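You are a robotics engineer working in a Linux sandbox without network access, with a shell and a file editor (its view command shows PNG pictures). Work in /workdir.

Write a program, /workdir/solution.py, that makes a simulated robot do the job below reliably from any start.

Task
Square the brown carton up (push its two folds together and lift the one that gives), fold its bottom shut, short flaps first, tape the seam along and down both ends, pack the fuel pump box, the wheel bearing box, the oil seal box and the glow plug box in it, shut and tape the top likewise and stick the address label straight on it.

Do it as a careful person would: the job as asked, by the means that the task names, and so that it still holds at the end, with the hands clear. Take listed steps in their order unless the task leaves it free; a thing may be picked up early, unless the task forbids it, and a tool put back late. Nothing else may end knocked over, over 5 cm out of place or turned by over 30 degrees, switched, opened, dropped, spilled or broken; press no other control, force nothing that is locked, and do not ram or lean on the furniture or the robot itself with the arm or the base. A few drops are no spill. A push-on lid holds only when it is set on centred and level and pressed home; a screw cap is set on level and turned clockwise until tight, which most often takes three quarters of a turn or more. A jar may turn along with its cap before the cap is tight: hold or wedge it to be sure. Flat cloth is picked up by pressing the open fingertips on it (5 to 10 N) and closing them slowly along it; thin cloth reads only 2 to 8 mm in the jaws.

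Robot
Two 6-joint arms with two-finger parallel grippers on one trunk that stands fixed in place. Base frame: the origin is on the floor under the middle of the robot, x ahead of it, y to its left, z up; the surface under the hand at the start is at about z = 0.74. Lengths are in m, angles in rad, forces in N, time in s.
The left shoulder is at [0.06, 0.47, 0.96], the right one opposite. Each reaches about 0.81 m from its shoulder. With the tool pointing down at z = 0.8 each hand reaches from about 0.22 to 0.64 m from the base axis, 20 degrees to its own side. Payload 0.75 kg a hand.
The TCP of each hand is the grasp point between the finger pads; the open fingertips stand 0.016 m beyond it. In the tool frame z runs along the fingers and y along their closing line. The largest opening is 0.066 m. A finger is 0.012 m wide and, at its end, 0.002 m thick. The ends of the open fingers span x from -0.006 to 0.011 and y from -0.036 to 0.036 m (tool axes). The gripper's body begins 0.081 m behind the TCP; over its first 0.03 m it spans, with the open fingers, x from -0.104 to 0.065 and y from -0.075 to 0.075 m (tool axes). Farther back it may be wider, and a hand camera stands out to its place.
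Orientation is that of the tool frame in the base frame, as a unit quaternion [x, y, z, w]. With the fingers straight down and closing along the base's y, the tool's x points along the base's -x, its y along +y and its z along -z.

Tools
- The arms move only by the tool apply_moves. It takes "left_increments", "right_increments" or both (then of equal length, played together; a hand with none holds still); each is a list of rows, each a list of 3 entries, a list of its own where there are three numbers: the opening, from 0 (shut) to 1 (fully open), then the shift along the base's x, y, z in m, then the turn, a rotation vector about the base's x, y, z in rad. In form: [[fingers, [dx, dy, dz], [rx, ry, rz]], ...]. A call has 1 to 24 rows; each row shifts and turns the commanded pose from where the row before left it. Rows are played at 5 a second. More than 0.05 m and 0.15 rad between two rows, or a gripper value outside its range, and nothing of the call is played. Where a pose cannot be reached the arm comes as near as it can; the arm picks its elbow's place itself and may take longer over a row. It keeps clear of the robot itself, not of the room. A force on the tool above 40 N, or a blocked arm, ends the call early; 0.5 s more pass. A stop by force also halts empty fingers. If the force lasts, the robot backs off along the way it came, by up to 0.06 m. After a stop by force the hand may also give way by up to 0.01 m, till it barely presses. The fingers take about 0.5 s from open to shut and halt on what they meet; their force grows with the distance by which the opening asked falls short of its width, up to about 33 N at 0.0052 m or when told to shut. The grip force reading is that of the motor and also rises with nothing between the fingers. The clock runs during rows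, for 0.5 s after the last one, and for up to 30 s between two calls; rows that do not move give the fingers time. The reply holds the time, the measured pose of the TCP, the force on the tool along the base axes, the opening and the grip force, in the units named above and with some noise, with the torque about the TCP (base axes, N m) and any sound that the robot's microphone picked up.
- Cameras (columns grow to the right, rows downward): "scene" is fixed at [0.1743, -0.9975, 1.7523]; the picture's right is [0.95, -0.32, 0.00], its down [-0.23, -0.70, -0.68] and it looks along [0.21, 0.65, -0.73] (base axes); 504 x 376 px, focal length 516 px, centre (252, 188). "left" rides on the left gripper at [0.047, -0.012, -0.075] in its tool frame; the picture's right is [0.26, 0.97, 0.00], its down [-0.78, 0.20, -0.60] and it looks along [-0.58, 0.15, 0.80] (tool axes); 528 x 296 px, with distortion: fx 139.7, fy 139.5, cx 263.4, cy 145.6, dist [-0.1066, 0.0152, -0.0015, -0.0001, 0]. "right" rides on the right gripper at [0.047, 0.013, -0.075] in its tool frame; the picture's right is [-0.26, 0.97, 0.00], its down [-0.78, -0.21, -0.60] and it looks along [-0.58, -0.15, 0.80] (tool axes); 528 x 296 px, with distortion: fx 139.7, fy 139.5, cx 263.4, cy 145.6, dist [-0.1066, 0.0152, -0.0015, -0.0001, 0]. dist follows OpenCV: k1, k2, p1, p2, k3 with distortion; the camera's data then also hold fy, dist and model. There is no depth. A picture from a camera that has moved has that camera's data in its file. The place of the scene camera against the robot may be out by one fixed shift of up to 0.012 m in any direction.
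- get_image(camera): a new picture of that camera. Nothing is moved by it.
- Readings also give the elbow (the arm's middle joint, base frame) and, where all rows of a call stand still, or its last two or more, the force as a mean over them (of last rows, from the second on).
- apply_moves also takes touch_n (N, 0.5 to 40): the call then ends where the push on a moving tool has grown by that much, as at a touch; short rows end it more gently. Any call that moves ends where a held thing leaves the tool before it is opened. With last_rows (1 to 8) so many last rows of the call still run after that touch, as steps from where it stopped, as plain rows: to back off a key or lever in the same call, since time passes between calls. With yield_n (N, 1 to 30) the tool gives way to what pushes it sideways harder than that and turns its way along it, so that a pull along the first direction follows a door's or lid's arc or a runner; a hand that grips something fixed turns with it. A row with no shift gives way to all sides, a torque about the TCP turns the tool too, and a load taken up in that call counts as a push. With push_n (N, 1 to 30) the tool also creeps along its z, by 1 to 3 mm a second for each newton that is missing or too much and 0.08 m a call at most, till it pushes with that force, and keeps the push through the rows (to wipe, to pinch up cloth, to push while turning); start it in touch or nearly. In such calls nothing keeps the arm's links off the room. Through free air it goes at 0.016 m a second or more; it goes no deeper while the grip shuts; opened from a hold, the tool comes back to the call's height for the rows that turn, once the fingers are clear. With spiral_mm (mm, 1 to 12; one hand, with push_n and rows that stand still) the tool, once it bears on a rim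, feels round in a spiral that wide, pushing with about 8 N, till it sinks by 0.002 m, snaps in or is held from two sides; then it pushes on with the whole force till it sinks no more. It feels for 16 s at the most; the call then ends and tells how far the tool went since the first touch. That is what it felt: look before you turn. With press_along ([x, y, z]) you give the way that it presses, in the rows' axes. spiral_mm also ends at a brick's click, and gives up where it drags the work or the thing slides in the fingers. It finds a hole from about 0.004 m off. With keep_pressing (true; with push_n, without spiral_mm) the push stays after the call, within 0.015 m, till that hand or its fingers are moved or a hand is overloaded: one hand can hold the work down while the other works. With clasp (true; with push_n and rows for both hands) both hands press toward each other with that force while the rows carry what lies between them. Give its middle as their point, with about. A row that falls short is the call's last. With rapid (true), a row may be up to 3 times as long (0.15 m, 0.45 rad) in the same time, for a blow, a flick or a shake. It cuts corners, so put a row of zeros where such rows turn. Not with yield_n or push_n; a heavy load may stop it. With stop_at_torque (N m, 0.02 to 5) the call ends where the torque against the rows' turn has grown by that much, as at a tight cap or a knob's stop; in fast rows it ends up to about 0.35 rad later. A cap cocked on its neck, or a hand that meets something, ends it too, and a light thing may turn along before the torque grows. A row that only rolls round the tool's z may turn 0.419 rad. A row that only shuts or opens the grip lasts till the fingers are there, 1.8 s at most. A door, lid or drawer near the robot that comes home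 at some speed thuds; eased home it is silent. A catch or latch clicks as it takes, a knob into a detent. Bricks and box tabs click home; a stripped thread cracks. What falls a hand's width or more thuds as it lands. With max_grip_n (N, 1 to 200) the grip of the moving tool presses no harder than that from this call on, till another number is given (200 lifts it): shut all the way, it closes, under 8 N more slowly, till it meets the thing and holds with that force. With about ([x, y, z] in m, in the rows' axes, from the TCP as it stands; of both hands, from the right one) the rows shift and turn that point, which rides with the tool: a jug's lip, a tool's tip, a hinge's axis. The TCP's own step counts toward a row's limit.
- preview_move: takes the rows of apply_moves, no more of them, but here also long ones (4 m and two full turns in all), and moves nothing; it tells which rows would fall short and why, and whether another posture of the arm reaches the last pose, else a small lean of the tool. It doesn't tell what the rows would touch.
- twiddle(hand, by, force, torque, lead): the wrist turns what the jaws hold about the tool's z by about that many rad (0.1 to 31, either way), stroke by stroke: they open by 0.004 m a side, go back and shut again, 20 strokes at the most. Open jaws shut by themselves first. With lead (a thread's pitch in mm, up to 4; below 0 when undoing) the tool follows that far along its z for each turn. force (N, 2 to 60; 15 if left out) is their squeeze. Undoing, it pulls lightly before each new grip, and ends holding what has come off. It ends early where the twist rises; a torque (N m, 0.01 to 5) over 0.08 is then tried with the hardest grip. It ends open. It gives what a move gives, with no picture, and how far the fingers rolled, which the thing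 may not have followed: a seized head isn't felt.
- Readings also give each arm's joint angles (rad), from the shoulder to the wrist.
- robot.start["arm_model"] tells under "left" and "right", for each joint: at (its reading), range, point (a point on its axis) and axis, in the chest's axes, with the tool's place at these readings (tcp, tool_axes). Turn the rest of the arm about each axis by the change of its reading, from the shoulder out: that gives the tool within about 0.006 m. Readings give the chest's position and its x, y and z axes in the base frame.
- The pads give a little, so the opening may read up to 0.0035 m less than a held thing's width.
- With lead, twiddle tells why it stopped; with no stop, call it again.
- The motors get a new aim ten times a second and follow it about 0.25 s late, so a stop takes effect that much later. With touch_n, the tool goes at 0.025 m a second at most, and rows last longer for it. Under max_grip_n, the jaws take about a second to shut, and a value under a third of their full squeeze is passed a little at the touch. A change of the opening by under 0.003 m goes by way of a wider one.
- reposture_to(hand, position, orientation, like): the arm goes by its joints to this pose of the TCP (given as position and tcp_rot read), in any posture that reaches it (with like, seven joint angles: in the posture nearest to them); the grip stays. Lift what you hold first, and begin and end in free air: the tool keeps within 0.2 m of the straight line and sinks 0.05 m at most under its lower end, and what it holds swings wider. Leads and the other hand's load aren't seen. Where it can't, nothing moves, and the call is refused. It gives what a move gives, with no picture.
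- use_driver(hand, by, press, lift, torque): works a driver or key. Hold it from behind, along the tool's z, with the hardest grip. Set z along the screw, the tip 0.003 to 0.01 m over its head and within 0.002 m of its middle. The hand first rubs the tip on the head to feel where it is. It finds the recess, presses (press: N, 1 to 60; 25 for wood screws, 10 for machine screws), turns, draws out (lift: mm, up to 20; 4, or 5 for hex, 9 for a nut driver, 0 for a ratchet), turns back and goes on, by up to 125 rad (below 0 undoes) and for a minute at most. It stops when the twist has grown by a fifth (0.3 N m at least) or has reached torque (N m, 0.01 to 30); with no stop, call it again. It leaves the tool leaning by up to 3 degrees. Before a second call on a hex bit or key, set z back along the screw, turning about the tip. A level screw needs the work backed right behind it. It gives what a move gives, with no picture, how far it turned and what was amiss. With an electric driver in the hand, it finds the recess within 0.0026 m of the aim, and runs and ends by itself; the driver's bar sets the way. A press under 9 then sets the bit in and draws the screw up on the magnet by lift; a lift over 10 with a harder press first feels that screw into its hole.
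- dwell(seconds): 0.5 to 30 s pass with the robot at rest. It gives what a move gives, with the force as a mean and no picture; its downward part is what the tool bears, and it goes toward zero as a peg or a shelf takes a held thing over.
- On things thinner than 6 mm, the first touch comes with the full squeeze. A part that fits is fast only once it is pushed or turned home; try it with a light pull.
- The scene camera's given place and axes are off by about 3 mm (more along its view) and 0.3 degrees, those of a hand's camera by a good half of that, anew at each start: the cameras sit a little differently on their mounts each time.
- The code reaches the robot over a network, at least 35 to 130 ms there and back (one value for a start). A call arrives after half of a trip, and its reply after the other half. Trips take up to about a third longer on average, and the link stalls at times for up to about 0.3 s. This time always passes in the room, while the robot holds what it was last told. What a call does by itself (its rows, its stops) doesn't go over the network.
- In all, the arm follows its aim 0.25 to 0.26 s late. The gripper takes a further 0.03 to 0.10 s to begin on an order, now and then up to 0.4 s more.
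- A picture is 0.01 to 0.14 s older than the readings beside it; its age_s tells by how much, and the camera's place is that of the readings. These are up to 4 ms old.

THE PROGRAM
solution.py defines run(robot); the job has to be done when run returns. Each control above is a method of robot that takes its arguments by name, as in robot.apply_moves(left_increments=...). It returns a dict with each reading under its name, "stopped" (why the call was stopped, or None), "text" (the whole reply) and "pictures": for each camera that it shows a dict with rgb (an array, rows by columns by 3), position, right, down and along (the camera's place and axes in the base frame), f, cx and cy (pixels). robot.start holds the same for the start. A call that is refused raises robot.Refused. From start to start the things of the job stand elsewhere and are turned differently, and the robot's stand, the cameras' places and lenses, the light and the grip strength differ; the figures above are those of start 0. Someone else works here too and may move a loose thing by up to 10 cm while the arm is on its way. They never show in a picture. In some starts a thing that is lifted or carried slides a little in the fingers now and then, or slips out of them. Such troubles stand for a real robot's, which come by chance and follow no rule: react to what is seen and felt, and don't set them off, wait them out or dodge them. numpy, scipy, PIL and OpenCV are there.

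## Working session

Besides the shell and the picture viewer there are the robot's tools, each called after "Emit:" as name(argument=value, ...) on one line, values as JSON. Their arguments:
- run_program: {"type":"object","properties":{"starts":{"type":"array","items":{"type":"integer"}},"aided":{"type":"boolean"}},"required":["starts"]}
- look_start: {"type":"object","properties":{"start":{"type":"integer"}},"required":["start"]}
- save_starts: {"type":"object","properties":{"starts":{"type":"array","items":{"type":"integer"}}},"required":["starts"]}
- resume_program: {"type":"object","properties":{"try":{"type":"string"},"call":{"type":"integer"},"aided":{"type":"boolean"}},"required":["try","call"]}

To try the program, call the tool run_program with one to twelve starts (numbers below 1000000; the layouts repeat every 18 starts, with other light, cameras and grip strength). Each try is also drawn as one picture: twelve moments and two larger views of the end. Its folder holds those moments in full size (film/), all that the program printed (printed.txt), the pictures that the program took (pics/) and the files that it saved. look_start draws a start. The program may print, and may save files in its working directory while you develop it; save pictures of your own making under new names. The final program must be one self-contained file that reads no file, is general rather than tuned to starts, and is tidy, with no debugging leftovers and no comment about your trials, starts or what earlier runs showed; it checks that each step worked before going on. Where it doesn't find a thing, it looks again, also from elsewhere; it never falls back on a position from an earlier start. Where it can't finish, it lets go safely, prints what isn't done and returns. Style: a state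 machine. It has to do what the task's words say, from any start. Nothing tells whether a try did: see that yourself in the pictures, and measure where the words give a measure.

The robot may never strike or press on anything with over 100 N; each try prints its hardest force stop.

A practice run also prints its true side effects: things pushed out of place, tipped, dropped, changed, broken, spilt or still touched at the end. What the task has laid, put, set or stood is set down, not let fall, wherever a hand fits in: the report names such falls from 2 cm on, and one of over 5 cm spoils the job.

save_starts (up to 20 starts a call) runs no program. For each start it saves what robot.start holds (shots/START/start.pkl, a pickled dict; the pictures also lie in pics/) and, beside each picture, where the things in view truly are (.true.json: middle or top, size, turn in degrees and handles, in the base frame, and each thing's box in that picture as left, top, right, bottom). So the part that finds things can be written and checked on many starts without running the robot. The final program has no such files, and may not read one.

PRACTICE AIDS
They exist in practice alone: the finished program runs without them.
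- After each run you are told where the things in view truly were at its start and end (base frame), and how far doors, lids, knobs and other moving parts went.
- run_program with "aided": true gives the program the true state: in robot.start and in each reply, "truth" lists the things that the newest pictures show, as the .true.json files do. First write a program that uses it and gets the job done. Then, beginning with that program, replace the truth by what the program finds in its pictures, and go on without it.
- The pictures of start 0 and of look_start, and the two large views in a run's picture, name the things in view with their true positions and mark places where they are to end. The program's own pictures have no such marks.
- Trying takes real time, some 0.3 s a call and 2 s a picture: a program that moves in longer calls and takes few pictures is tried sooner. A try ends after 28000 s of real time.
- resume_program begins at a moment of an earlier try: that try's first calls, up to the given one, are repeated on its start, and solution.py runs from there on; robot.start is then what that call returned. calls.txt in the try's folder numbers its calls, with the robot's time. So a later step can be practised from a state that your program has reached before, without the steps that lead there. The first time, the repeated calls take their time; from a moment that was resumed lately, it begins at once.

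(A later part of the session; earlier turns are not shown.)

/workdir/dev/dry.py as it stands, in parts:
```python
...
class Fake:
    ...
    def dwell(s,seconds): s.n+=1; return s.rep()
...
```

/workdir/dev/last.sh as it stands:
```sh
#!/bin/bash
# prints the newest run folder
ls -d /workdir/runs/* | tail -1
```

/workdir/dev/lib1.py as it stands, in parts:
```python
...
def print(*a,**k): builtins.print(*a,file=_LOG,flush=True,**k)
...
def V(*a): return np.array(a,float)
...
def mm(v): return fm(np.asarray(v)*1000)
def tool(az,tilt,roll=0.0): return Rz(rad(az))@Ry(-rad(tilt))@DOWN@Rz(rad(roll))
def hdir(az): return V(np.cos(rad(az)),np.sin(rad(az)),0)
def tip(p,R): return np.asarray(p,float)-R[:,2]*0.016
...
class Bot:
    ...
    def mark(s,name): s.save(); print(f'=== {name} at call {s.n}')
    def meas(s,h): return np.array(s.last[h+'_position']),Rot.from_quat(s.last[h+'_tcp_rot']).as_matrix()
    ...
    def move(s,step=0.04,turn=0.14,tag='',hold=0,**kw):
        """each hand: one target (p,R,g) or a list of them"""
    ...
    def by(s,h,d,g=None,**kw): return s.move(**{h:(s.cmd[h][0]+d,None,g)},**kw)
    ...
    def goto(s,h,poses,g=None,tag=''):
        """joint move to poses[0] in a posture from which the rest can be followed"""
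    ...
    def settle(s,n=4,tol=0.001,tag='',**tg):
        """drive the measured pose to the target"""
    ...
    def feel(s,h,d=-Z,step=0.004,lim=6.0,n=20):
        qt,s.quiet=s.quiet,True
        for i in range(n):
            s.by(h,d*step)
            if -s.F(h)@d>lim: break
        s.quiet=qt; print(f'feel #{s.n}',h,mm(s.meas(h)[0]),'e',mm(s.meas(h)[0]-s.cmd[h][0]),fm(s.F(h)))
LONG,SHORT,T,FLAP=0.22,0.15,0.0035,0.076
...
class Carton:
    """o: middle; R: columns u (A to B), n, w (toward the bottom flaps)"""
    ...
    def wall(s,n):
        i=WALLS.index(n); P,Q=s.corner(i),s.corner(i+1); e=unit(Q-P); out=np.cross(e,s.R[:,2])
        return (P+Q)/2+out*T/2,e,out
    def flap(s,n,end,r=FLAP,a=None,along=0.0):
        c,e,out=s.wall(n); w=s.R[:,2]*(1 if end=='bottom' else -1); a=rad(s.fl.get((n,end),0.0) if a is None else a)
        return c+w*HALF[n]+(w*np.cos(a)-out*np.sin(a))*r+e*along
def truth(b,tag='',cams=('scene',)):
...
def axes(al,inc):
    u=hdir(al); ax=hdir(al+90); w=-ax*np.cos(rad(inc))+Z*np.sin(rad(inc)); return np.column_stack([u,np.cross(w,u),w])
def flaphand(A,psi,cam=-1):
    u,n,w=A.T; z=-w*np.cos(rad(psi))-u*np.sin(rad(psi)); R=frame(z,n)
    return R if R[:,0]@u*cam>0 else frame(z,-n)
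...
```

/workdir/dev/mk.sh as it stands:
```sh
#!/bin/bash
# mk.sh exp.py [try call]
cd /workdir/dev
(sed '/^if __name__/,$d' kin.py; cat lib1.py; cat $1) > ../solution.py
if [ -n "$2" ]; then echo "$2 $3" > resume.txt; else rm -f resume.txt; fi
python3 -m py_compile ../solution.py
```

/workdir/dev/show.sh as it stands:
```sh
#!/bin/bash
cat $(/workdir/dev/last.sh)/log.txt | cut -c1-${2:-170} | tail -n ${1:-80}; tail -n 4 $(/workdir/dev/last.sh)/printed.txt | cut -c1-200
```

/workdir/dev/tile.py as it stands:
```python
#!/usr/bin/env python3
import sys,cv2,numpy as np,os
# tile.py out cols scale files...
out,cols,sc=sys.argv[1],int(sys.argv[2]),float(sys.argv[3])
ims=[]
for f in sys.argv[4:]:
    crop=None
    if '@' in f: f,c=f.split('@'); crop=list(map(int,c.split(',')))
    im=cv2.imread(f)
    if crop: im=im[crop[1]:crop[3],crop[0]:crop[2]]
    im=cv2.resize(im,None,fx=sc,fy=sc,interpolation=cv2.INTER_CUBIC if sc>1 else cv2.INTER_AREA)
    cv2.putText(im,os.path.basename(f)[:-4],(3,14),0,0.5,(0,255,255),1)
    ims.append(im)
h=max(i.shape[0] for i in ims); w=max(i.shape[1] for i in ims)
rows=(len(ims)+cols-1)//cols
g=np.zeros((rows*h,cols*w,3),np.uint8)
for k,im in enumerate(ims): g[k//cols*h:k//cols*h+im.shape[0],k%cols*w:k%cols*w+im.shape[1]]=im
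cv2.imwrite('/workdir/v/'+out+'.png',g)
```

View /workdir/v/a.png

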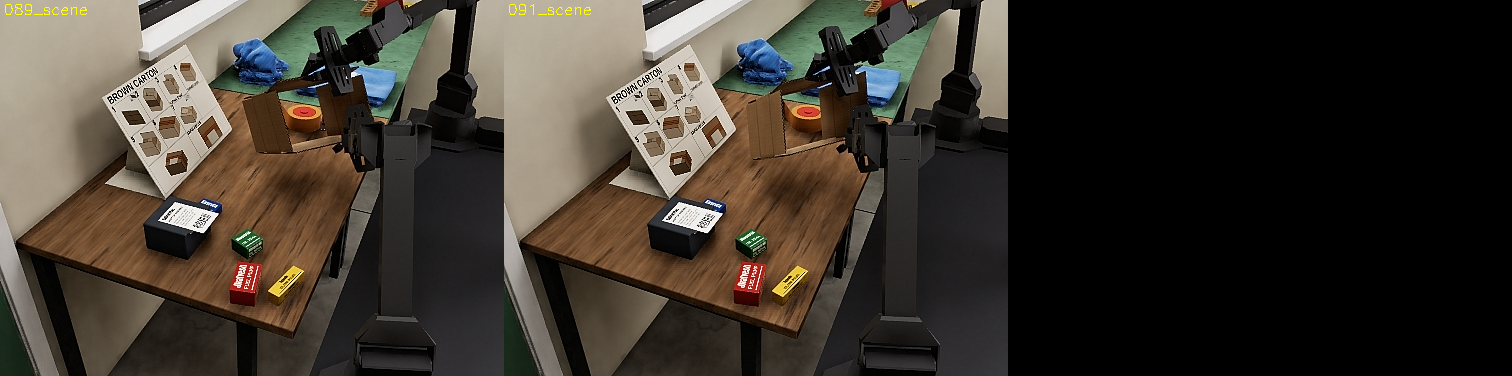

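```bash
cd /workdir; cat > dev/g3.py <<'E'
def shear(b,c,ths,share=(0.0,0.0)):
    u,n,w=c.R.T; th0=rad(c.th); pl,pr=b.cmd['left'][0],b.cmd['right'][0]
    def to(th):
        s=0.15*(np.cos(th0)-np.cos(rad(th))); h=0.15*(np.sin(rad(th))-np.sin(th0))
        return (pl+u*s*share[0]-n*h*share[1],),(pr-u*s*(1-share[0])+n*h*(1-share[1]),)
    P=[to(t) for t in np.linspace(c.th,ths,int(abs(ths-c.th)/6)+2)[1:]]
    b.move(left=[p[0] for p in P],right=[p[1] for p in P],step=0.015)
    return truth(b,ths)
def run(robot):
    b=Bot(robot); c=Carton(*b.ctx['c'])
    c=shear(b,c,146); c=shear(b,c,95)
    b.move(left=(None,None,0.35),hold=2); truth(b,'released')
    b.by('right',-c.R[:,2]*0.05); c=truth(b,'left out')
    b.goto('left',[(V(0.30,0.10,1.02),tool(-60,45))])
    p,R=b.meas('right'); print('right in flap',mm(c.R.T@(p-c.flap('back','bottom',along=0.11))), np.round(c.R.T@R,2))
    Rv=flaphand(axes(-180,90),20)
    b.move(right=(V(0.38,-0.28,1.06),Rv),step=0.02,turn=0.08); c=truth(b,'vertical',('scene','right'))
    p,R=b.meas('right'); print('right in flap',mm(c.R.T@(p-c.flap('back','bottom',along=0.11))), np.round(c.R.T@R,2))
    print([mm(c.flap(n,'top',along=a)) for n in ('front','back') for a in (-.11,.11)])
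    b.mark('vertical')
    robot.dwell(seconds=30); b.n+=1; truth(b,'later')
E
dev/mk.sh g3.py 029_start1 73
```

```text
(no output)
```

Emit:
resume_program(try="029_start1", call=73, aided=true)

```text
start 1: the program ran to its end; ended at 108 s after 14 calls; force stops 0; side effects: sp carton back bottom is still touched; picture: runs/031_start1/film.png
truly, at the start (base frame, m): brown carton middle [0.425, -0.127, 0.742], turned -90.0 degrees; fuel pump box middle [0.378, 0.225, 0.76], turned -78.0 degrees; brown carton inside top [0.38, -0.127, 0.818], turned -90.0 degrees; wheel bearing box middle [0.574, 0.017, 0.752], turned 171.0 degrees; oil seal box middle [0.428, 0.103, 0.756], turned -112.0 degrees; glow plug box middle [0.301, 0.192, 0.754], turned -104.0 degrees; address label middle [0.56, 0.133, 0.815], turned -90.0 degrees; brown carton back wall middle [0.425, -0.277, 0.751], turned to 178.0 degrees (shut 90.0, open 0.0); brown carton back top flap middle [0.514, -0.277, 0.751], turned to 0.0 degrees (shut 90.0, open 0.0); brown carton back bottom flap middle [0.336, -0.277, 0.751], turned to 0.0 degrees (shut 90.0, open 0.0); brown carton front top flap middle [0.514, -0.127, 0.742], turned to 0.0 degrees (shut 90.0, open 0.0); brown carton left wall middle [0.425, -0.092, 0.748], turned to 2.0 degrees (shut 90.0, open 0.0); brown carton left top flap middle [0.51, -0.092, 0.748], turned to 0.0 degrees (shut 90.0, open 0.0); brown carton front bottom flap middle [0.336, -0.127, 0.742], turned to 0.0 degrees (shut 90.0, open 0.0); brown carton left bottom flap middle [0.34, -0.092, 0.748], turned to 0.0 degrees (shut 90.0, open 0.0); red tape gun middle [0.464, -0.543, 0.769], turned 10.0 degrees
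truly, at the end (base frame, m): brown carton middle [0.35, -0.149, 0.893], turned -177.0 degrees; fuel pump box middle [0.378, 0.225, 0.76], turned -78.0 degrees; brown carton inside top [0.354, -0.215, 0.952], turned -177.0 degrees; wheel bearing box middle [0.574, 0.02, 0.752], turned 173.0 degrees; oil seal box middle [0.428, 0.103, 0.756], turned -112.0 degrees; glow plug box middle [0.301, 0.192, 0.754], turned -104.0 degrees; address label middle [0.56, 0.133, 0.815], turned -90.0 degrees; brown carton back bottom flap middle [0.344, -0.287, 1.012], turned to -8.5 degrees (shut 90.0, open 0.0); brown carton left bottom flap middle [0.459, -0.201, 0.991], turned to -1.2 degrees (shut 90.0, open 0.0); brown carton back wall middle [0.345, -0.299, 0.924], turned to 95.2 degrees (shut 90.0, open 0.0); brown carton right bottom flap middle [0.234, -0.212, 0.991], turned to -1.3 degrees (shut 90.0, open 0.0); brown carton front bottom flap middle [0.349, -0.131, 0.98], turned to 0.3 degrees (shut 90.0, open 0.0); brown carton left wall middle [0.459, -0.218, 0.908], turned to 84.8 degrees (shut 90.0, open 0.0); brown carton right wall middle [0.236, -0.23, 0.908], turned to 84.8 degrees (shut 90.0, open 0.0); brown carton back top flap middle [0.345, -0.318, 0.837], turned to -0.5 degrees (shut 90.0, open 0.0); brown carton left top flap middle [0.461, -0.236, 0.825], turned to -1.1 degrees (shut 90.0, open 0.0)
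truly, parts that move: brown carton back wall turns from 90 (shut) to 0 (open) degrees: 178 at the start, 45 to 178 on the way, 95.2 at the end; brown carton back top flap turns from 90 (shut) to 0 (open) degrees: 0 at the start, -0.5 to 0 on the way, -0.5 at the end; brown carton back bottom flap turns from 90 (shut) to 0 (open) degrees: 0 at the start, -12.3 to 0 on the way, -8.5 at the end; brown carton front top flap turns from 90 (shut) to 0 (open) degrees: 0 at the start, 0 to 1.2 on the way, 1.2 at the end; brown carton left wall turns from 90 (shut) to 0 (open) degrees: 2 at the start, 2 to 135 on the way, 84.8 at the end; brown carton left top flap turns from 90 (shut) to 0 (open) degrees: 0 at the start, -1.1 to 0 on the way, -1.1 at the end; brown carton front bottom flap turns from 90 (shut) to 0 (open) degrees: 0 at the start, 0 to 3.1 on the way, 0.3 at the end; brown carton left bottom flap turns from 90 (shut) to 0 (open) degrees: 0 at the start, -1.2 to 0 on the way, -1.2 at the end
```

```bash
cd /workdir; dev/show.sh; L=$(dev/last.sh); python3 dev/tile.py a 3 1 $L/pics/*.png
```

```text
 #74 l (262,-195,963) e(19,10,-18) r(1,1,2) F(2,6,0) w3.6 
 #74 r (435,-73,1034) e(3,-10,-11) r(-2,1,-1) F(-4,-9,-0) w2.8 
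   TRUTH 146 #75 o(426,-200,927) u(-0.66,-0.75,0.11) az-131 w(-0.61,0.61,0.50) th=135.0 bb=-8 fb=2 ft=1 lb=-1 lt=-1 rt=1 [10 1]
 #76 l (244,-200,962) e(2,4,-18) r(2,1,1) F(-2,3,0) w2.8 
 #76 r (396,-146,1081) e(7,-2,-12) r(-1,1,-1) F(2,2,2) w2.4 
   TRUTH 95 #77 o(398,-239,949) u(-0.69,-0.72,0.04) az-134 w(-0.60,0.61,0.52) th=109.2 bb=-6 ft=1 lb=-1 lt=-1 rt=1 [10 1]
 #78 l (244,-200,962) e(2,4,-19) r(2,1,0) F(-0,2,0) w22.8 
   TRUTH released #79 o(403,-222,944) u(-0.68,-0.73,0.05) az-133 w(-0.60,0.60,0.53) th=96.5 bb=-6 ft=1 lb=-1 lt=-1 rb=-2 rt=1 [10 1]
 #80 r (421,-170,1050) e(1,4,-16) r(-1,2,-0) F(2,3,0) w2.4 
   TRUTH left out #81 o(440,-238,913) u(-0.67,-0.74,0.06) az-132 w(-0.59,0.59,0.55) th=84.9 bb=-6 ft=1 lb=-1 lt=-1 rb=-1 rt=1 [10 0]
 #82 l J (298,98,1009) e(-2,-2,-11) q(0.98,-0.11,2.06,0.13,0.43,-0.17) margin 0.35
right in flap (74,-1,1) [[-0.95  0.05 -0.32]
 [ 0.08  0.99 -0.1 ]
 [ 0.32 -0.12 -0.94]]
 #83 r (380,-279,1051) e(0,1,-9) r(-1,1,1) F(3,3,-1) w2.4 
   TRUTH vertical #85 o(348,-222,908) u(-1.00,-0.06,0.00) az-177 w(-0.01,0.20,0.98) th=84.8 bb=-8 ft=1 lb=-1 lt=-1 rb=-1 rt=1 [10 0]
right in flap (74,-2,2) [[-0.95  0.04 -0.32]
 [ 0.1   0.98 -0.16]
 [ 0.31 -0.18 -0.93]]
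['(461,-167,769)', '(241,-180,770)', '(236,-329,800)', '(456,-317,800)']
=== vertical at call 85
   TRUTH later #87 o(347,-224,908) u(-1.00,-0.05,0.00) az-177 w(-0.01,0.20,0.98) th=84.8 bb=-8 ft=1 lb=-1 lt=-1 rb=-1 rt=1 [10 1]
```

View /workdir/v/a.png

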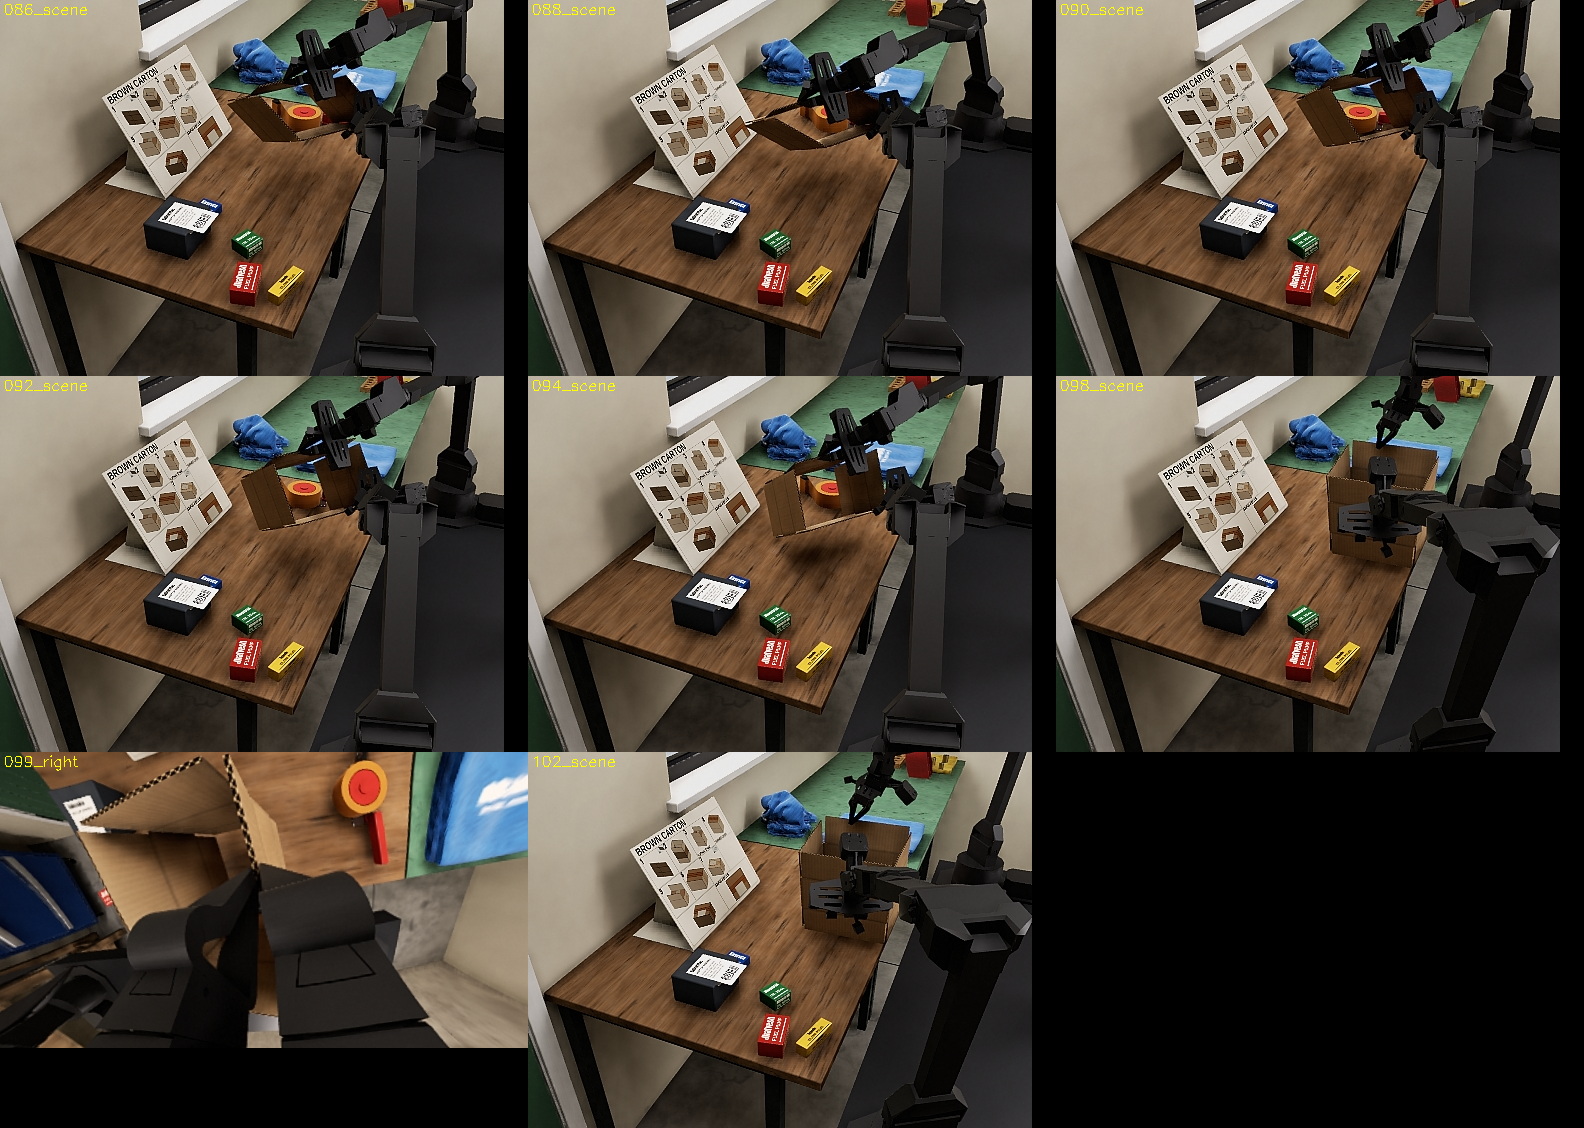

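```bash
cd /workdir; cat > dev/g4.py <<'E'
def st_stand(b,cx=0.37,cy=-0.16):
    c=Carton(*b.ctx['c'])
    A=axes(-180,90); dR=A@c.R.T
    p,R=b.cmd['right']; o=V(cx,cy,0.74+0.1265+0.02)
    b.move(right=(o+dR@(p-c.o),dR@R),step=0.02,turn=0.06); c=truth(b,'above')
    b.by('right',-Z*(c.o[2]-0.8665-0.004),step=0.005); b.feel('right',step=0.003,lim=3,n=6); truth(b,'down')
    b.move(right=(None,None,0.4),hold=2); b.by('right',Z*0.07); c=truth(b,'stood',('scene','right')); b.mark('stood')
def hold_left(b,c,press=0.03):
    RL=tool(-75,80,0); E=c.flap('front','bottom')
    P=E+hdir(-75)*0.015
    b.goto('left',[(tip(P+Z*0.07,RL),RL),(tip(P,RL),RL)],1.0)
    b.by('left',-Z*0.035); b.feel('left',step=0.005,lim=5); b.by('left',-Z*press,step=0.008); truth(b,'held',('scene','left')); b.mark('held')
def run(robot):
    b=Bot(robot); st_stand(b); c=Carton(*b.ctx['c']); hold_left(b,c,0.02)
E
dev/mk.sh g4.py 031_start1 85
```

```text
(no output)
```

Emit:
resume_program(try="031_start1", call=85, aided=true)

```text
start 1: the program ran to its end; ended at 93 s after 20 calls; force stops 0; side effects: sp carton front bottom is still touched; picture: runs/032_start1/film.png
truly, at the start (base frame, m): brown carton middle [0.425, -0.127, 0.742], turned -90.0 degrees; fuel pump box middle [0.378, 0.225, 0.76], turned -78.0 degrees; brown carton inside top [0.38, -0.127, 0.818], turned -90.0 degrees; wheel bearing box middle [0.574, 0.017, 0.752], turned 171.0 degrees; oil seal box middle [0.428, 0.103, 0.756], turned -112.0 degrees; glow plug box middle [0.301, 0.192, 0.754], turned -104.0 degrees; address label middle [0.56, 0.133, 0.815], turned -90.0 degrees; brown carton back wall middle [0.425, -0.277, 0.751], turned to 178.0 degrees (shut 90.0, open 0.0); brown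 carton back top flap middle [0.514, -0.277, 0.751], turned to 0.0 degrees (shut 90.0, open 0.0); brown carton back bottom flap middle [0.336, -0.277, 0.751], turned to 0.0 degrees (shut 90.0, open 0.0); brown carton front top flap middle [0.514, -0.127, 0.742], turned to 0.0 degrees (shut 90.0, open 0.0); brown carton left wall middle [0.425, -0.092, 0.748], turned to 2.0 degrees (shut 90.0, open 0.0); brown carton left top flap middle [0.51, -0.092, 0.748], turned to 0.0 degrees (shut 90.0, open 0.0); brown carton front bottom flap middle [0.336, -0.127, 0.742], turned to 0.0 degrees (shut 90.0, open 0.0); brown carton left bottom flap middle [0.34, -0.092, 0.748], turned to 0.0 degrees (shut 90.0, open 0.0); red tape gun middle [0.464, -0.543, 0.769], turned 10.0 degrees
truly, at the end (base frame, m): brown carton middle [0.381, -0.088, 0.866], turned 179.0 degrees; fuel pump box middle [0.378, 0.225, 0.76], turned -78.0 degrees; wheel bearing box middle [0.574, 0.02, 0.752], turned 173.0 degrees; oil seal box middle [0.428, 0.103, 0.756], turned -112.0 degrees; glow plug box middle [0.301, 0.192, 0.754], turned -104.0 degrees; address label middle [0.56, 0.133, 0.815], turned -90.0 degrees; brown carton front bottom flap middle [0.381, -0.089, 0.955], turned to 2.0 degrees (shut 90.0, open 0.0); brown carton back bottom flap middle [0.365, -0.247, 0.955], turned to -8.8 degrees (shut 90.0, open 0.0); brown carton right bottom flap middle [0.26, -0.163, 0.951], turned to -1.3 degrees (shut 90.0, open 0.0); brown carton left bottom flap middle [0.485, -0.166, 0.951], turned to -1.2 degrees (shut 90.0, open 0.0); brown carton right wall middle [0.261, -0.163, 0.866], turned to 84.4 degrees (shut 90.0, open 0.0); brown carton back wall middle [0.365, -0.241, 0.866],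 turned to 95.6 degrees (shut 90.0, open 0.0); brown carton left wall middle [0.485, -0.166, 0.866], turned to 84.4 degrees (shut 90.0, open 0.0); brown carton front top flap middle [0.381, -0.088, 0.778], turned to 0.4 degrees (shut 90.0, open 0.0); brown carton right top flap middle [0.261, -0.163, 0.781], turned to 0.8 degrees (shut 90.0, open 0.0); brown carton left top flap middle [0.485, -0.166, 0.782], turned to -1.1 degrees (shut 90.0, open 0.0)
truly, parts that move: brown carton back wall turns from 90 (shut) to 0 (open) degrees: 178 at the start, 45 to 178 on the way, 95.6 at the end; brown carton back top flap turns from 90 (shut) to 0 (open) degrees: 0 at the start, -0.5 to 0 on the way, -0.5 at the end; brown carton back bottom flap turns from 90 (shut) to 0 (open) degrees: 0 at the start, -10.4 to 0 on the way, -8.8 at the end; brown carton front top flap turns from 90 (shut) to 0 (open) degrees: 0 at the start, 0 to 1.2 on the way, 0.4 at the end; brown carton left wall turns from 90 (shut) to 0 (open) degrees: 2 at the start, 2 to 135 on the way, 84.4 at the end; brown carton left top flap turns from 90 (shut) to 0 (open) degrees: 0 at the start, -1.1 to 0 on the way, -1.1 at the end; brown carton front bottom flap turns from 90 (shut) to 0 (open) degrees: 0 at the start, 0 to 2.4 on the way, 2 at the end; brown carton left bottom flap turns from 90 (shut) to 0 (open) degrees: 0 at the start, -1.2 to 0 on the way, -1.2 at the end
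```

```bash
cd /workdir; dev/show.sh; L=$(dev/last.sh); python3 dev/tile.py a 3 1 $(ls $L/pics/*.png | tail -6)
```

```text
   PATH  right -0.02 (0.61,-0.09,1.85,3.07,-0.99,0.72)
 #86 r (397,-250,1020) e(-2,-1,-3) r(-1,0,0) F(0,0,-0) w2.4 
   TRUTH above #87 o(372,-165,891) u(-1.00,0.01,-0.02) az179 w(-0.02,0.01,1.00) th=84.8 bb=-9 ft=1 lb=-1 lt=-1 rb=-1 rt=1 [10 1]
   PATH  right -0.02 (0.61,-0.07,1.90,3.07,-0.93,0.73)
 #88 r (397,-249,999) e(-2,0,-4) r(-1,0,0) F(0,1,0) w2.4 
   PATH  right -0.02 (0.61,-0.07,1.91,3.07,-0.92,0.73)
   PATH  right -0.02 (0.61,-0.07,1.91,3.07,-0.91,0.73)
feel #90 right (399,-249,995) e (1,-0,-2) (0,-0,4)
   TRUTH down #91 o(372,-163,867) u(-1.00,0.01,-0.01) az180 w(-0.01,0.00,1.00) th=84.5 bb=-8 ft=1 lb=-1 lt=-1 rb=-1 rt=1 [10 1]
   PATH  right -0.02 (0.61,-0.07,1.91,3.07,-0.91,0.73)
 #92 r (399,-250,993) e(1,-1,-4) r(-0,0,-0) F(0,0,1) w26.4 
   PATH  right -0.02 (0.61,-0.08,1.86,3.07,-0.98,0.73)
 #93 r (399,-252,1050) e(-0,-3,-17) r(-2,1,-1) F(0,1,-1) w26.4 
   TRUTH stood #95 o(373,-163,866) u(-1.00,0.01,-0.00) az179 w(-0.00,0.00,1.00) th=84.4 bb=-9 ft=1 lb=-1 lt=-1 rb=-1 rt=1 [11 1]
=== stood at call 95
 #96 l J (376,-87,1051) e(-5,0,-14) q(0.94,0.42,1.55,-1.11,-0.40,1.01) margin 0.36
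 #97 l (378,-87,1053) e(-3,-0,-12) r(1,1,0) F(-1,-0,0) w65.6 
 #98 l (378,-88,1022) e(-2,-2,-8) r(1,1,-0) F(-0,-1,1) w65.6 
feel #102 left (379,-89,1013) e (-2,-2,3) (1,0,5)
 #103 l (379,-91,1013) e(-1,-4,22) r(-3,1,0) F(-1,1,15) w66.0 
   TRUTH held #105 o(373,-164,866) u(-1.00,0.01,-0.00) az179 w(-0.00,-0.00,1.00) th=84.4 bb=-9 fb=2 lb=-1 lt=-1 rb=-1 rt=1 [11 1]
=== held at call 105
```

View /workdir/v/a.png

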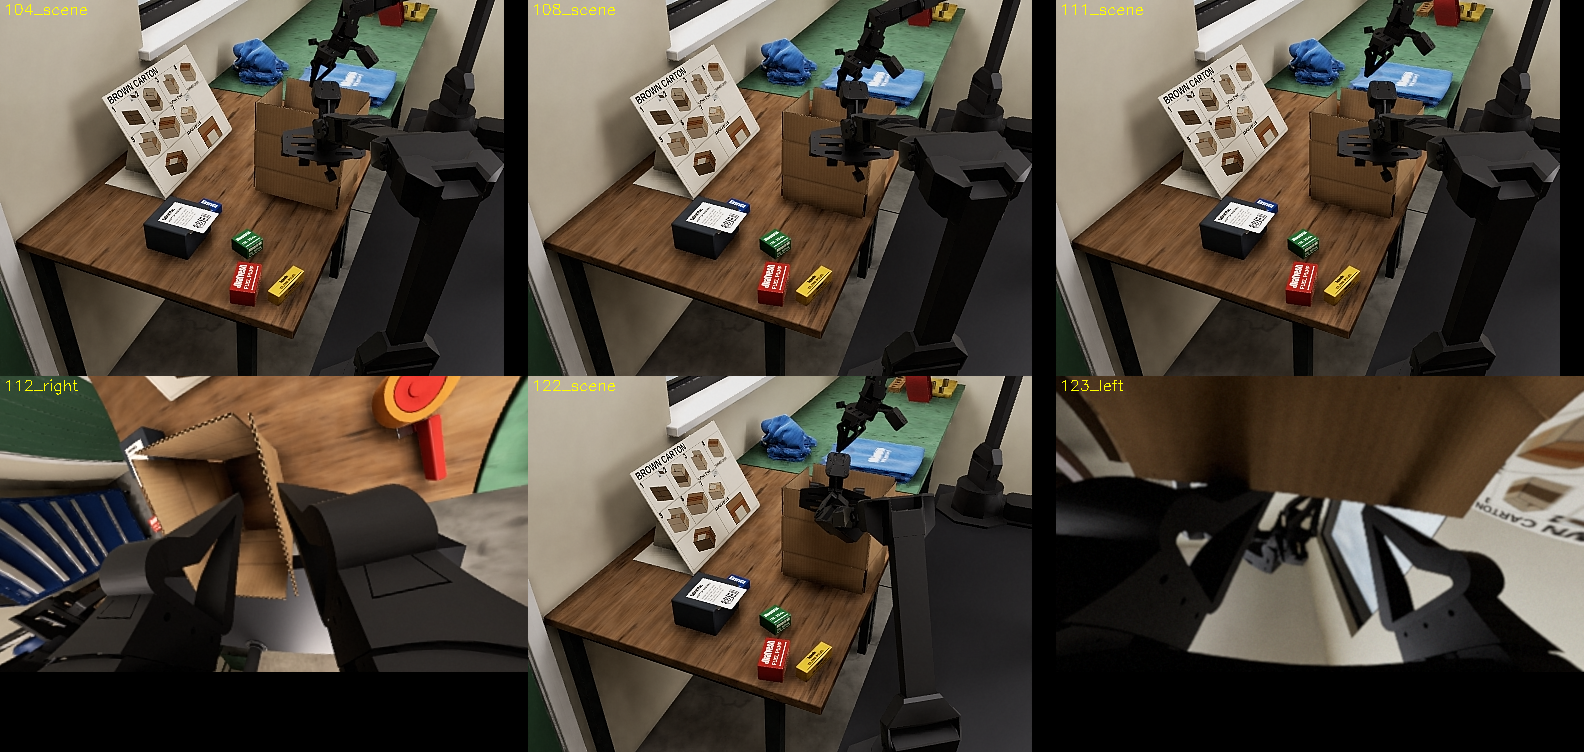

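```bash
cd /workdir; cat > dev/g5.py <<'E'
def run(robot):
    b=Bot(robot); c=Carton(*b.ctx['c'])
    R=tool(0,0); n='right'
    H=c.flap(n,'bottom',0); i=-c.wall(n)[2]
    P=lambda x,z: tip(H+i*x+Z*z,R)
    b.goto('right',[(P(-0.03,0.11),R),(P(-0.03,0.06),R),(P(0.05,-0.01),R)],0.0)
    b.move(right=(P(-0.02,0.062),)); b.settle(right=(P(-0.02,0.058),R),n=1)
    off=b.cmd['right'][0]-b.meas('right')[0]
    b.move(right=[(P(0.02,0.05)+off,),(P(0.045,0.03)+off,)],step=0.01); truth(b,'50')
    b.move(right=(P(0.045,0.0)+off,),step=0.01); truth(b,'90')
    b.move(right=(P(0.045,0.06)+off,),step=0.02); truth(b,'free')
    for x,z in ((0.03,-0.012),(0.022,-0.02),(0.018,-0.03)):
        b.move(right=[(P(x,0.02)+off,),(P(x,z)+off,)],step=0.01); truth(b,f'{x} {z}'); print('   tip',mm(b.meas('right')[0]-Z*0.016-H))
        b.move(right=(P(x,0.05)+off,),step=0.02); truth(b,'free')
    b.mark('near folded')
E
dev/mk.sh g5.py 032_start1 105
```

```text
(no output)
```

Emit:
resume_program(try="032_start1", call=105, aided=true)

```text
start 1: the program ran to its end; ended at 117 s after 22 calls; force stops 0; side effects: sp carton right bottom is still touched; sp carton front bottom is still touched; picture: runs/033_start1/film.png
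truly, at the start (base frame, m): brown carton middle [0.425, -0.127, 0.742], turned -90.0 degrees; fuel pump box middle [0.378, 0.225, 0.76], turned -78.0 degrees; brown carton inside top [0.38, -0.127, 0.818], turned -90.0 degrees; wheel bearing box middle [0.574, 0.017, 0.752], turned 171.0 degrees; oil seal box middle [0.428, 0.103, 0.756], turned -112.0 degrees; glow plug box middle [0.301, 0.192, 0.754], turned -104.0 degrees; address label middle [0.56, 0.133, 0.815], turned -90.0 degrees; brown carton back wall middle [0.425, -0.277, 0.751], turned to 178.0 degrees (shut 90.0, open 0.0); brown carton back top flap middle [0.514, -0.277, 0.751], turned to 0.0 degrees (shut 90.0, open 0.0); brown carton back bottom flap middle [0.336, -0.277, 0.751], turned to 0.0 degrees (shut 90.0, open 0.0); brown carton front top flap middle [0.514, -0.127, 0.742], turned to 0.0 degrees (shut 90.0, open 0.0); brown carton left wall middle [0.425, -0.092, 0.748], turned to 2.0 degrees (shut 90.0, open 0.0); brown carton left top flap middle [0.51, -0.092, 0.748], turned to 0.0 degrees (shut 90.0, open 0.0); brown carton front bottom flap middle [0.336, -0.127, 0.742], turned to 0.0 degrees (shut 90.0, open 0.0); brown carton left bottom flap middle [0.34, -0.092, 0.748], turned to 0.0 degrees (shut 90.0, open 0.0); red tape gun middle [0.464, -0.543, 0.769], turned 10.0 degrees
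truly, at the end (base frame, m): brown carton middle [0.384, -0.111, 0.861], turned 180.0 degrees; fuel pump box middle [0.378, 0.225, 0.76], turned -78.0 degrees; wheel bearing box middle [0.574, 0.02, 0.752], turned 173.0 degrees; oil seal box middle [0.428, 0.103, 0.756], turned -112.0 degrees; glow plug box middle [0.301, 0.192, 0.754], turned -104.0 degrees; address label middle [0.56, 0.133, 0.815], turned -90.0 degrees; brown carton right bottom flap middle [0.291, -0.177, 0.953], turned to 10.8 degrees (shut 90.0, open 0.0); brown carton front bottom flap middle [0.384, -0.096, 0.949], turned to -8.4 degrees (shut 90.0, open 0.0); brown carton right wall middle [0.284, -0.187, 0.869], turned to 99.3 degrees (shut 90.0, open 0.0); brown carton back bottom flap middle [0.408, -0.258, 0.966], turned to -8.7 degrees (shut 90.0, open 0.0); brown carton left bottom flap middle [0.508, -0.177, 0.954], turned to -1.2 degrees (shut 90.0, open 0.0); brown carton back wall middle [0.408, -0.262, 0.877], turned to 80.7 degrees (shut 90.0, open 0.0); brown carton right top flap middle [0.284, -0.196, 0.785], turned to 0.2 degrees (shut 90.0, open 0.0); brown carton left wall middle [0.508, -0.187, 0.87], turned to 99.3 degrees (shut 90.0, open 0.0); brown carton front top flap middle [0.384, -0.103, 0.776], turned to -27.5 degrees (shut 90.0, open 0.0); label feeder middle [0.586, 0.133, 0.777], turned -90.0 degrees
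truly, parts that move: brown carton back wall turns from 90 (shut) to 0 (open) degrees: 178 at the start, 58.7 to 178 on the way, 80.7 at the end; brown carton back top flap turns from 90 (shut) to 0 (open) degrees: 0 at the start, -0.5 to 0 on the way, -0.5 at the end; brown carton back bottom flap turns from 90 (shut) to 0 (open) degrees: 0 at the start, -9.1 to 0 on the way, -8.7 at the end; brown carton front top flap turns from 90 (shut) to 0 (open) degrees: 0 at the start, -27.5 to 1.2 on the way, -27.5 at the end; brown carton left wall turns from 90 (shut) to 0 (open) degrees: 2 at the start, 2 to 121.3 on the way, 99.3 at the end; brown carton left top flap turns from 90 (shut) to 0 (open) degrees: 0 at the start, -1.1 to 0 on the way, -1.1 at the end; brown carton front bottom flap turns from 90 (shut) to 0 (open) degrees: 0 at the start, -12.8 to 2 on the way, -8.4 at the end; brown carton left bottom flap turns from 90 (shut) to 0 (open) degrees: 0 at the start, -1.2 to 0 on the way, -1.2 at the end
```

```bash
cd /workdir; dev/show.sh; L=$(dev/last.sh); python3 dev/tile.py a 5 1.3 $(ls $L/pics/*.png | tail -9 | sed 's/$/@200,0,440,240/')
```

```text
 #106 r J (227,-162,1032) e(-4,-2,-7) q(1.07,-0.01,1.68,0.01,1.50,1.06) margin 0.33
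 #107 r (228,-162,1032) e(-3,-2,-7) r(-1,1,0) F(-1,-1,-1) w0.0 
 #108 r (238,-161,991) e(-3,-0,-0) r(-0,0,-0) F(-0,0,0) w0.0 
 #109 r settled 0 off(-0,1,-1) r(-0,0,0) F(-0,1,1)
 #110 r (295,-167,958) e(-13,2,-3) r(-1,1,1) F(-10,-5,8) w0.0 
   TRUTH 50 #111 o(399,-170,866) u(-1.00,0.01,0.00) az179 w(0.00,0.00,1.00) th=104.8 bb=-9 fb=-4 ft=-6 lb=-1 lt=-1 rb=23 rt=1 [10 1]
 #112 r (302,-162,943) e(-6,7,12) r(1,-1,2) F(-6,-4,14) w0.0 
   TRUTH 90 #113 o(422,-178,867) u(-1.00,0.00,-0.00) az180 w(-0.00,0.07,1.00) th=121.3 bb=-9 fb=-13 ft=-25 lb=-1 lt=-1 rb=22 rt=1 [10 1]
 #114 r (302,-170,975) e(-6,-2,-16) r(-2,2,1) F(-1,-0,-2) w0.0 
   TRUTH free #115 o(416,-180,867) u(-1.00,0.00,0.00) az180 w(0.00,0.08,1.00) th=115.7 bb=-9 fb=-11 ft=-25 lb=-1 lt=-1 rb=13 [10 1]
 #116 r (291,-167,920) e(-2,-0,1) r(0,0,0) F(-2,-2,7) w0.0 
   TRUTH 0.03 -0.012 #117 o(421,-178,868) u(-1.00,0.00,-0.00) az180 w(-0.00,0.08,1.00) th=120.0 bb=-9 fb=-10 ft=-26 lb=-1 lt=-1 rb=20 [10 1]
   tip (30,-4,-9)
 #118 r (290,-169,967) e(-4,-2,-14) r(-2,1,0) F(-1,1,-2) w0.0 
   TRUTH free #119 o(408,-183,869) u(-1.00,0.00,-0.00) az180 w(-0.00,0.10,1.00) th=109.3 bb=-9 fb=-9 ft=-26 lb=-1 lt=-1 rb=12 [10 1]
 #120 r (284,-166,912) e(-2,-1,0) r(-0,0,0) F(-2,-2,5) w0.0 
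   TRUTH 0.022 -0.02 #121 o(420,-178,869) u(-1.00,0.00,-0.00) az180 w(-0.00,0.10,1.00) th=119.0 bb=-9 fb=-9 ft=-27 lb=-1 lt=-1 rb=18 [10 1]
   tip (23,-3,-18)
 #122 r (282,-168,967) e(-3,-2,-14) r(-2,1,0) F(0,1,-2) w0.0 
   TRUTH free #123 o(401,-185,869) u(-1.00,0.00,-0.00) az180 w(-0.00,0.10,0.99) th=103.3 bb=-9 fb=-8 ft=-27 lb=-1 lt=-1 rb=11 [10 1]
 #124 r (280,-165,904) e(-2,-0,3) r(0,-0,0) F(-3,-4,8) w0.0 
   TRUTH 0.018 -0.03 #125 o(418,-179,869) u(-1.00,0.00,-0.00) az180 w(0.00,0.11,0.99) th=117.4 bb=-9 fb=-9 ft=-28 lb=-1 lt=-1 rb=18 [10 1]
   tip (18,-2,-26)
 #126 r (278,-168,967) e(-4,-2,-14) r(-2,1,0) F(0,0,-2) w0.0 
   TRUTH free #127 o(396,-187,869) u(-1.00,0.00,-0.00) az180 w(-0.00,0.11,0.99) th=99.4 bb=-9 fb=-8 ft=-28 lb=-1 lt=-1 rb=11 [10 1]
=== near folded at call 127
```

View /workdir/v/a.png

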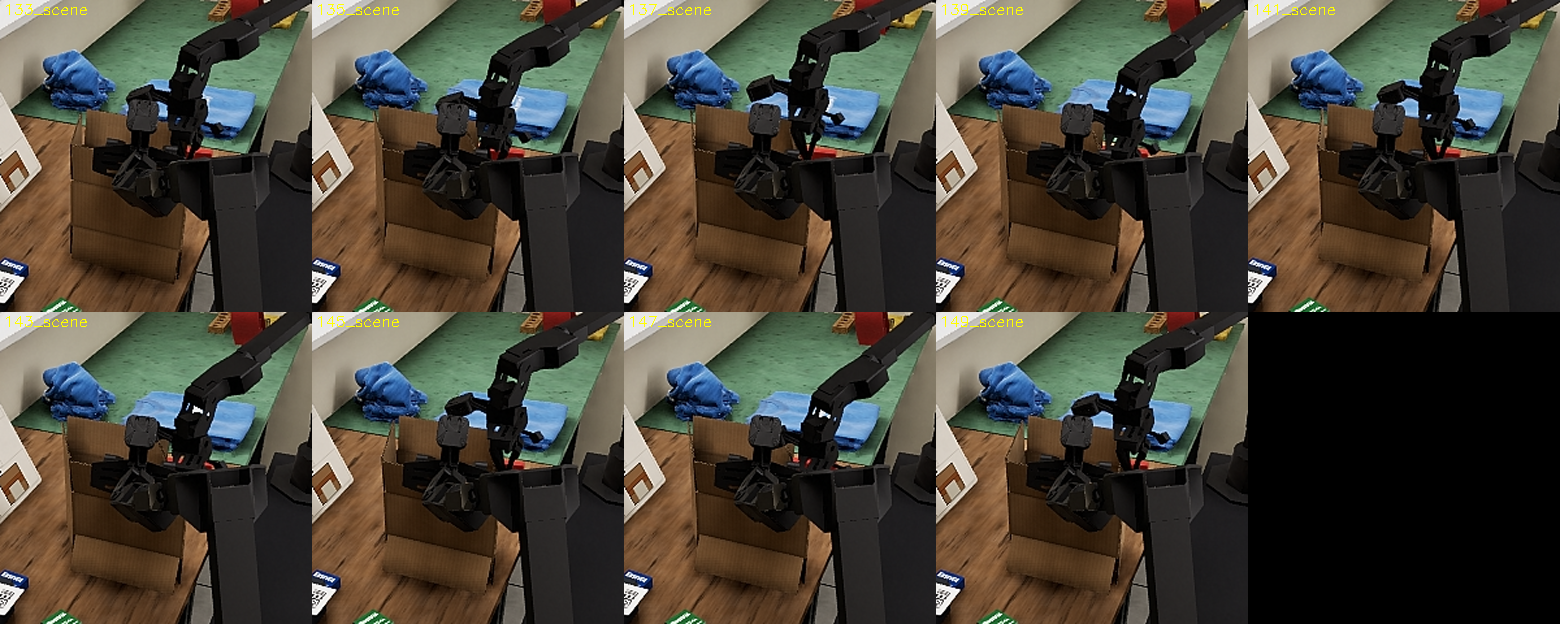

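```bash
cd /workdir; cat > dev/g6.py <<'E'
def st_stand(b,al,cx,cy):
    c=Carton(*b.ctx['c'])
    A=axes(al,90); dR=A@c.R.T
    p,R=b.cmd['right']; o=V(cx,cy,0.74+0.1265+0.02)
    b.move(right=(o+dR@(p-c.o),dR@R),step=0.02,turn=0.06); c=truth(b,'above')
    b.by('right',-Z*(c.o[2]-0.8665-0.004),step=0.005); b.feel('right',step=0.003,lim=3,n=6)
    b.move(right=(None,None,0.4),hold=2); b.by('right',Z*0.07); c=truth(b,'stood',('scene','right')); b.mark('stood')
def st_short(b,end='bottom'):
    c=Carton(*b.ctx['c'])
    R={'left':tool(-75,25,180),'right':tool(90,10,180)}; N={'left':'left','right':'right'}
    H={h:c.flap(N[h],end,0) for h in R}; I={h:-c.wall(N[h])[2] for h in R}
    P=lambda h,x,z: tip(H[h]+I[h]*x+Z*z,R[h])
    for h in ('right','left'): b.goto(h,[(P(h,-0.035,0.12),R[h]),(P(h,-0.03,0.06),R[h]),(P(h,0.05,-0.01),R[h])],0.0)
    b.move(**{h:(P(h,-0.025,0.062),) for h in R}); b.settle(n=1,**{h:(P(h,-0.025,0.058),R[h]) for h in R})
    off={h:b.cmd[h][0]-b.meas(h)[0] for h in R}
    go=lambda *xz,step=0.01: b.move(step=step,**{h:[(P(h,x,z)+off[h],) for x,z in xz] for h in R})
    go((0.02,0.05),(0.04,0.035)); truth(b,'50',('scene','right'))
    go((0.045,0.0)); truth(b,'90')
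    go((0.045,0.06),step=0.02); truth(b,'free')
    for x,z in ((0.04,-0.015),(0.03,-0.02),(0.022,-0.03)):
        go((x,0.03),(x,z)); truth(b,f'{x} {z}'); print('   tips',[mm(b.meas(h)[0]-P(h,0,0)) for h in R])
        go((x,0.05),step=0.02); truth(b,'free')
    b.mark('short folded')
def run(robot):
    b=Bot(robot); b.by('left',V(-0.05,0.08,0.05)); st_stand(b,-90,0.36,-0.16); st_short(b)
E
dev/mk.sh g6.py 031_start1 85
```

```text
(no output)
```

Emit:
resume_program(try="031_start1", call=85, aided=true)

```text
start 1: the program crashed; ended at 82 s after 3 calls; force stops 0; side effects: sp carton back bottom is still touched; picture: runs/034_start1/film.png
truly, at the start (base frame, m): brown carton middle [0.425, -0.127, 0.742], turned -90.0 degrees; fuel pump box middle [0.378, 0.225, 0.76], turned -78.0 degrees; brown carton inside top [0.38, -0.127, 0.818], turned -90.0 degrees; wheel bearing box middle [0.574, 0.017, 0.752], turned 171.0 degrees; oil seal box middle [0.428, 0.103, 0.756], turned -112.0 degrees; glow plug box middle [0.301, 0.192, 0.754], turned -104.0 degrees; address label middle [0.56, 0.133, 0.815], turned -90.0 degrees; brown carton back wall middle [0.425, -0.277, 0.751], turned to 178.0 degrees (shut 90.0, open 0.0); brown carton back top flap middle [0.514, -0.277, 0.751], turned to 0.0 degrees (shut 90.0, open 0.0); brown carton back bottom flap middle [0.336, -0.277, 0.751], turned to 0.0 degrees (shut 90.0, open 0.0); brown carton front top flap middle [0.514, -0.127, 0.742], turned to 0.0 degrees (shut 90.0, open 0.0); brown carton left wall middle [0.425, -0.092, 0.748], turned to 2.0 degrees (shut 90.0, open 0.0); brown carton left top flap middle [0.51, -0.092, 0.748], turned to 0.0 degrees (shut 90.0, open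 0.0); brown carton front bottom flap middle [0.336, -0.127, 0.742], turned to 0.0 degrees (shut 90.0, open 0.0); brown carton left bottom flap middle [0.34, -0.092, 0.748], turned to 0.0 degrees (shut 90.0, open 0.0); red tape gun middle [0.464, -0.543, 0.769], turned 10.0 degrees
truly, at the end (base frame, m): brown carton middle [0.316, -0.128, 0.885], turned -156.0 degrees; fuel pump box middle [0.378, 0.225, 0.76], turned -78.0 degrees; wheel bearing box middle [0.574, 0.02, 0.752], turned 173.0 degrees; oil seal box middle [0.428, 0.103, 0.756], turned -112.0 degrees; glow plug box middle [0.301, 0.192, 0.754], turned -104.0 degrees; address label middle [0.56, 0.133, 0.815], turned -90.0 degrees; brown carton back bottom flap middle [0.362, -0.26, 1.002], turned to -8.7 degrees (shut 90.0, open 0.0); brown carton left bottom flap middle [0.439, -0.138, 0.98], turned to -1.2 degrees (shut 90.0, open 0.0); brown carton back wall middle [0.364, -0.271, 0.914], turned to 95.9 degrees (shut 90.0, open 0.0); brown carton right bottom flap middle [0.233, -0.23, 0.986], turned to -1.3 degrees (shut 90.0, open 0.0); brown carton front bottom flap middle [0.311, -0.112, 0.972], turned to 0.3 degrees (shut 90.0, open 0.0); brown carton left wall middle [0.442, -0.153, 0.896], turned to 84.1 degrees (shut 90.0, open 0.0); brown carton right wall middle [0.238, -0.245, 0.902], turned to 84.1 degrees (shut 90.0, open 0.0); brown carton back top flap middle [0.369, -0.287, 0.826], turned to -0.5 degrees (shut 90.0, open 0.0); brown carton left top flap middle [0.447, -0.168, 0.813], turned to -1.1 degrees (shut 90.0, open 0.0); brown carton right top flap middle [0.243, -0.26, 0.819], turned to 0.8 degrees (shut 90.0, open 0.0)
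truly, parts that move: brown carton back wall turns from 90 (shut) to 0 (open) degrees: 178 at the start, 95.2 to 178 on the way, 95.9 at the end; brown carton back top flap turns from 90 (shut) to 0 (open) degrees: 0 at the start, -0.5 to 0 on the way, -0.5 at the end; brown carton back bottom flap turns from 90 (shut) to 0 (open) degrees: 0 at the start, -8.7 to 0 on the way, -8.7 at the end; brown carton front top flap turns from 90 (shut) to 0 (open) degrees: 0 at the start, 0 to 0 on the way, 0 at the end; brown carton left wall turns from 90 (shut) to 0 (open) degrees: 2 at the start, 2 to 84.8 on the way, 84.1 at the end; brown carton left top flap turns from 90 (shut) to 0 (open) degrees: 0 at the start, -1.1 to 0 on the way, -1.1 at the end; brown carton front bottom flap turns from 90 (shut) to 0 (open) degrees: 0 at the start, 0 to 0.3 on the way, 0.3 at the end; brown carton left bottom flap turns from 90 (shut) to 0 (open) degrees: 0 at the start, -1.2 to 0 on the way, -1.2 at the end
Traceback (most recent call last):
  File "solution.py", line 231, in run
    b=Bot(robot); b.by('left',V(-0.05,0.08,0.05)); st_stand(b,-90,0.36,-0.16); st_short(b)
                                                   ~~~~~~~~^^^^^^^^^^^^^^^^^^
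  File "solution.py", line 211, in st_stand
    b.move(right=(o+dR@(p-c.o),dR@R),step=0.02,turn=0.06); c=truth(b,'above')
    ~~~~~~^^^^^^^^^^^^^^^^^^^^^^^^^^^^^^^^^^^^^^^^^^^^^^^
  File "solution.py", line 133, in move
    if any('out of reach' in k for k in s.last): raise RuntimeError('short')
                                                 ^^^^^^^^^^^^^^^^^^^^^^^^^^^
RuntimeError: short
```

```bash
cd /workdir; dev/show.sh; L=$(dev/last.sh); python3 dev/tile.py a 5 1.3 $(ls $L/pics/*scene.png | tail -10 | sed 's/$/@200,0,440,240/')
```

```text
 #86 l (248,178,1064) e(-2,-2,-6) r(1,0,-0) F(2,-2,1) w22.8 
   PATH  right -0.01 (0.62,-0.05,1.71,3.06,-1.19,0.33)
      NOTE right hand out of reach, approached as far as the arm can: row 7 (row 7: joint 4 at its end (1 is at the shoulder); short by 0.006 m and 0.07 rad)
      NOTE right hand out of reach, approached as far as the arm can: row 2 (row 2: joint 4 at its end (1 is at the shoulder); short by 0.006 m and 0.07 rad)
 #88 r (395,-243,1041) e(-54,-111,18) r(-9,-9,-65) F(-3,-2,-2) w2.4 
  File "solution.py", line 133, in move
    if any('out of reach' in k for k in s.last): raise RuntimeError('short')
                                                 ^^^^^^^^^^^^^^^^^^^^^^^^^^^
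RuntimeError: shortls: cannot access '/workdir/runs/034_start1/pics/*scene.png': No such file or directory
Traceback (most recent call last):
  File "/workdir/dev/tile.py", line 14, in <module>
    h=max(i.shape[0] for i in ims); w=max(i.shape[1] for i in ims)
ValueError: max() iterable argument is empty
```

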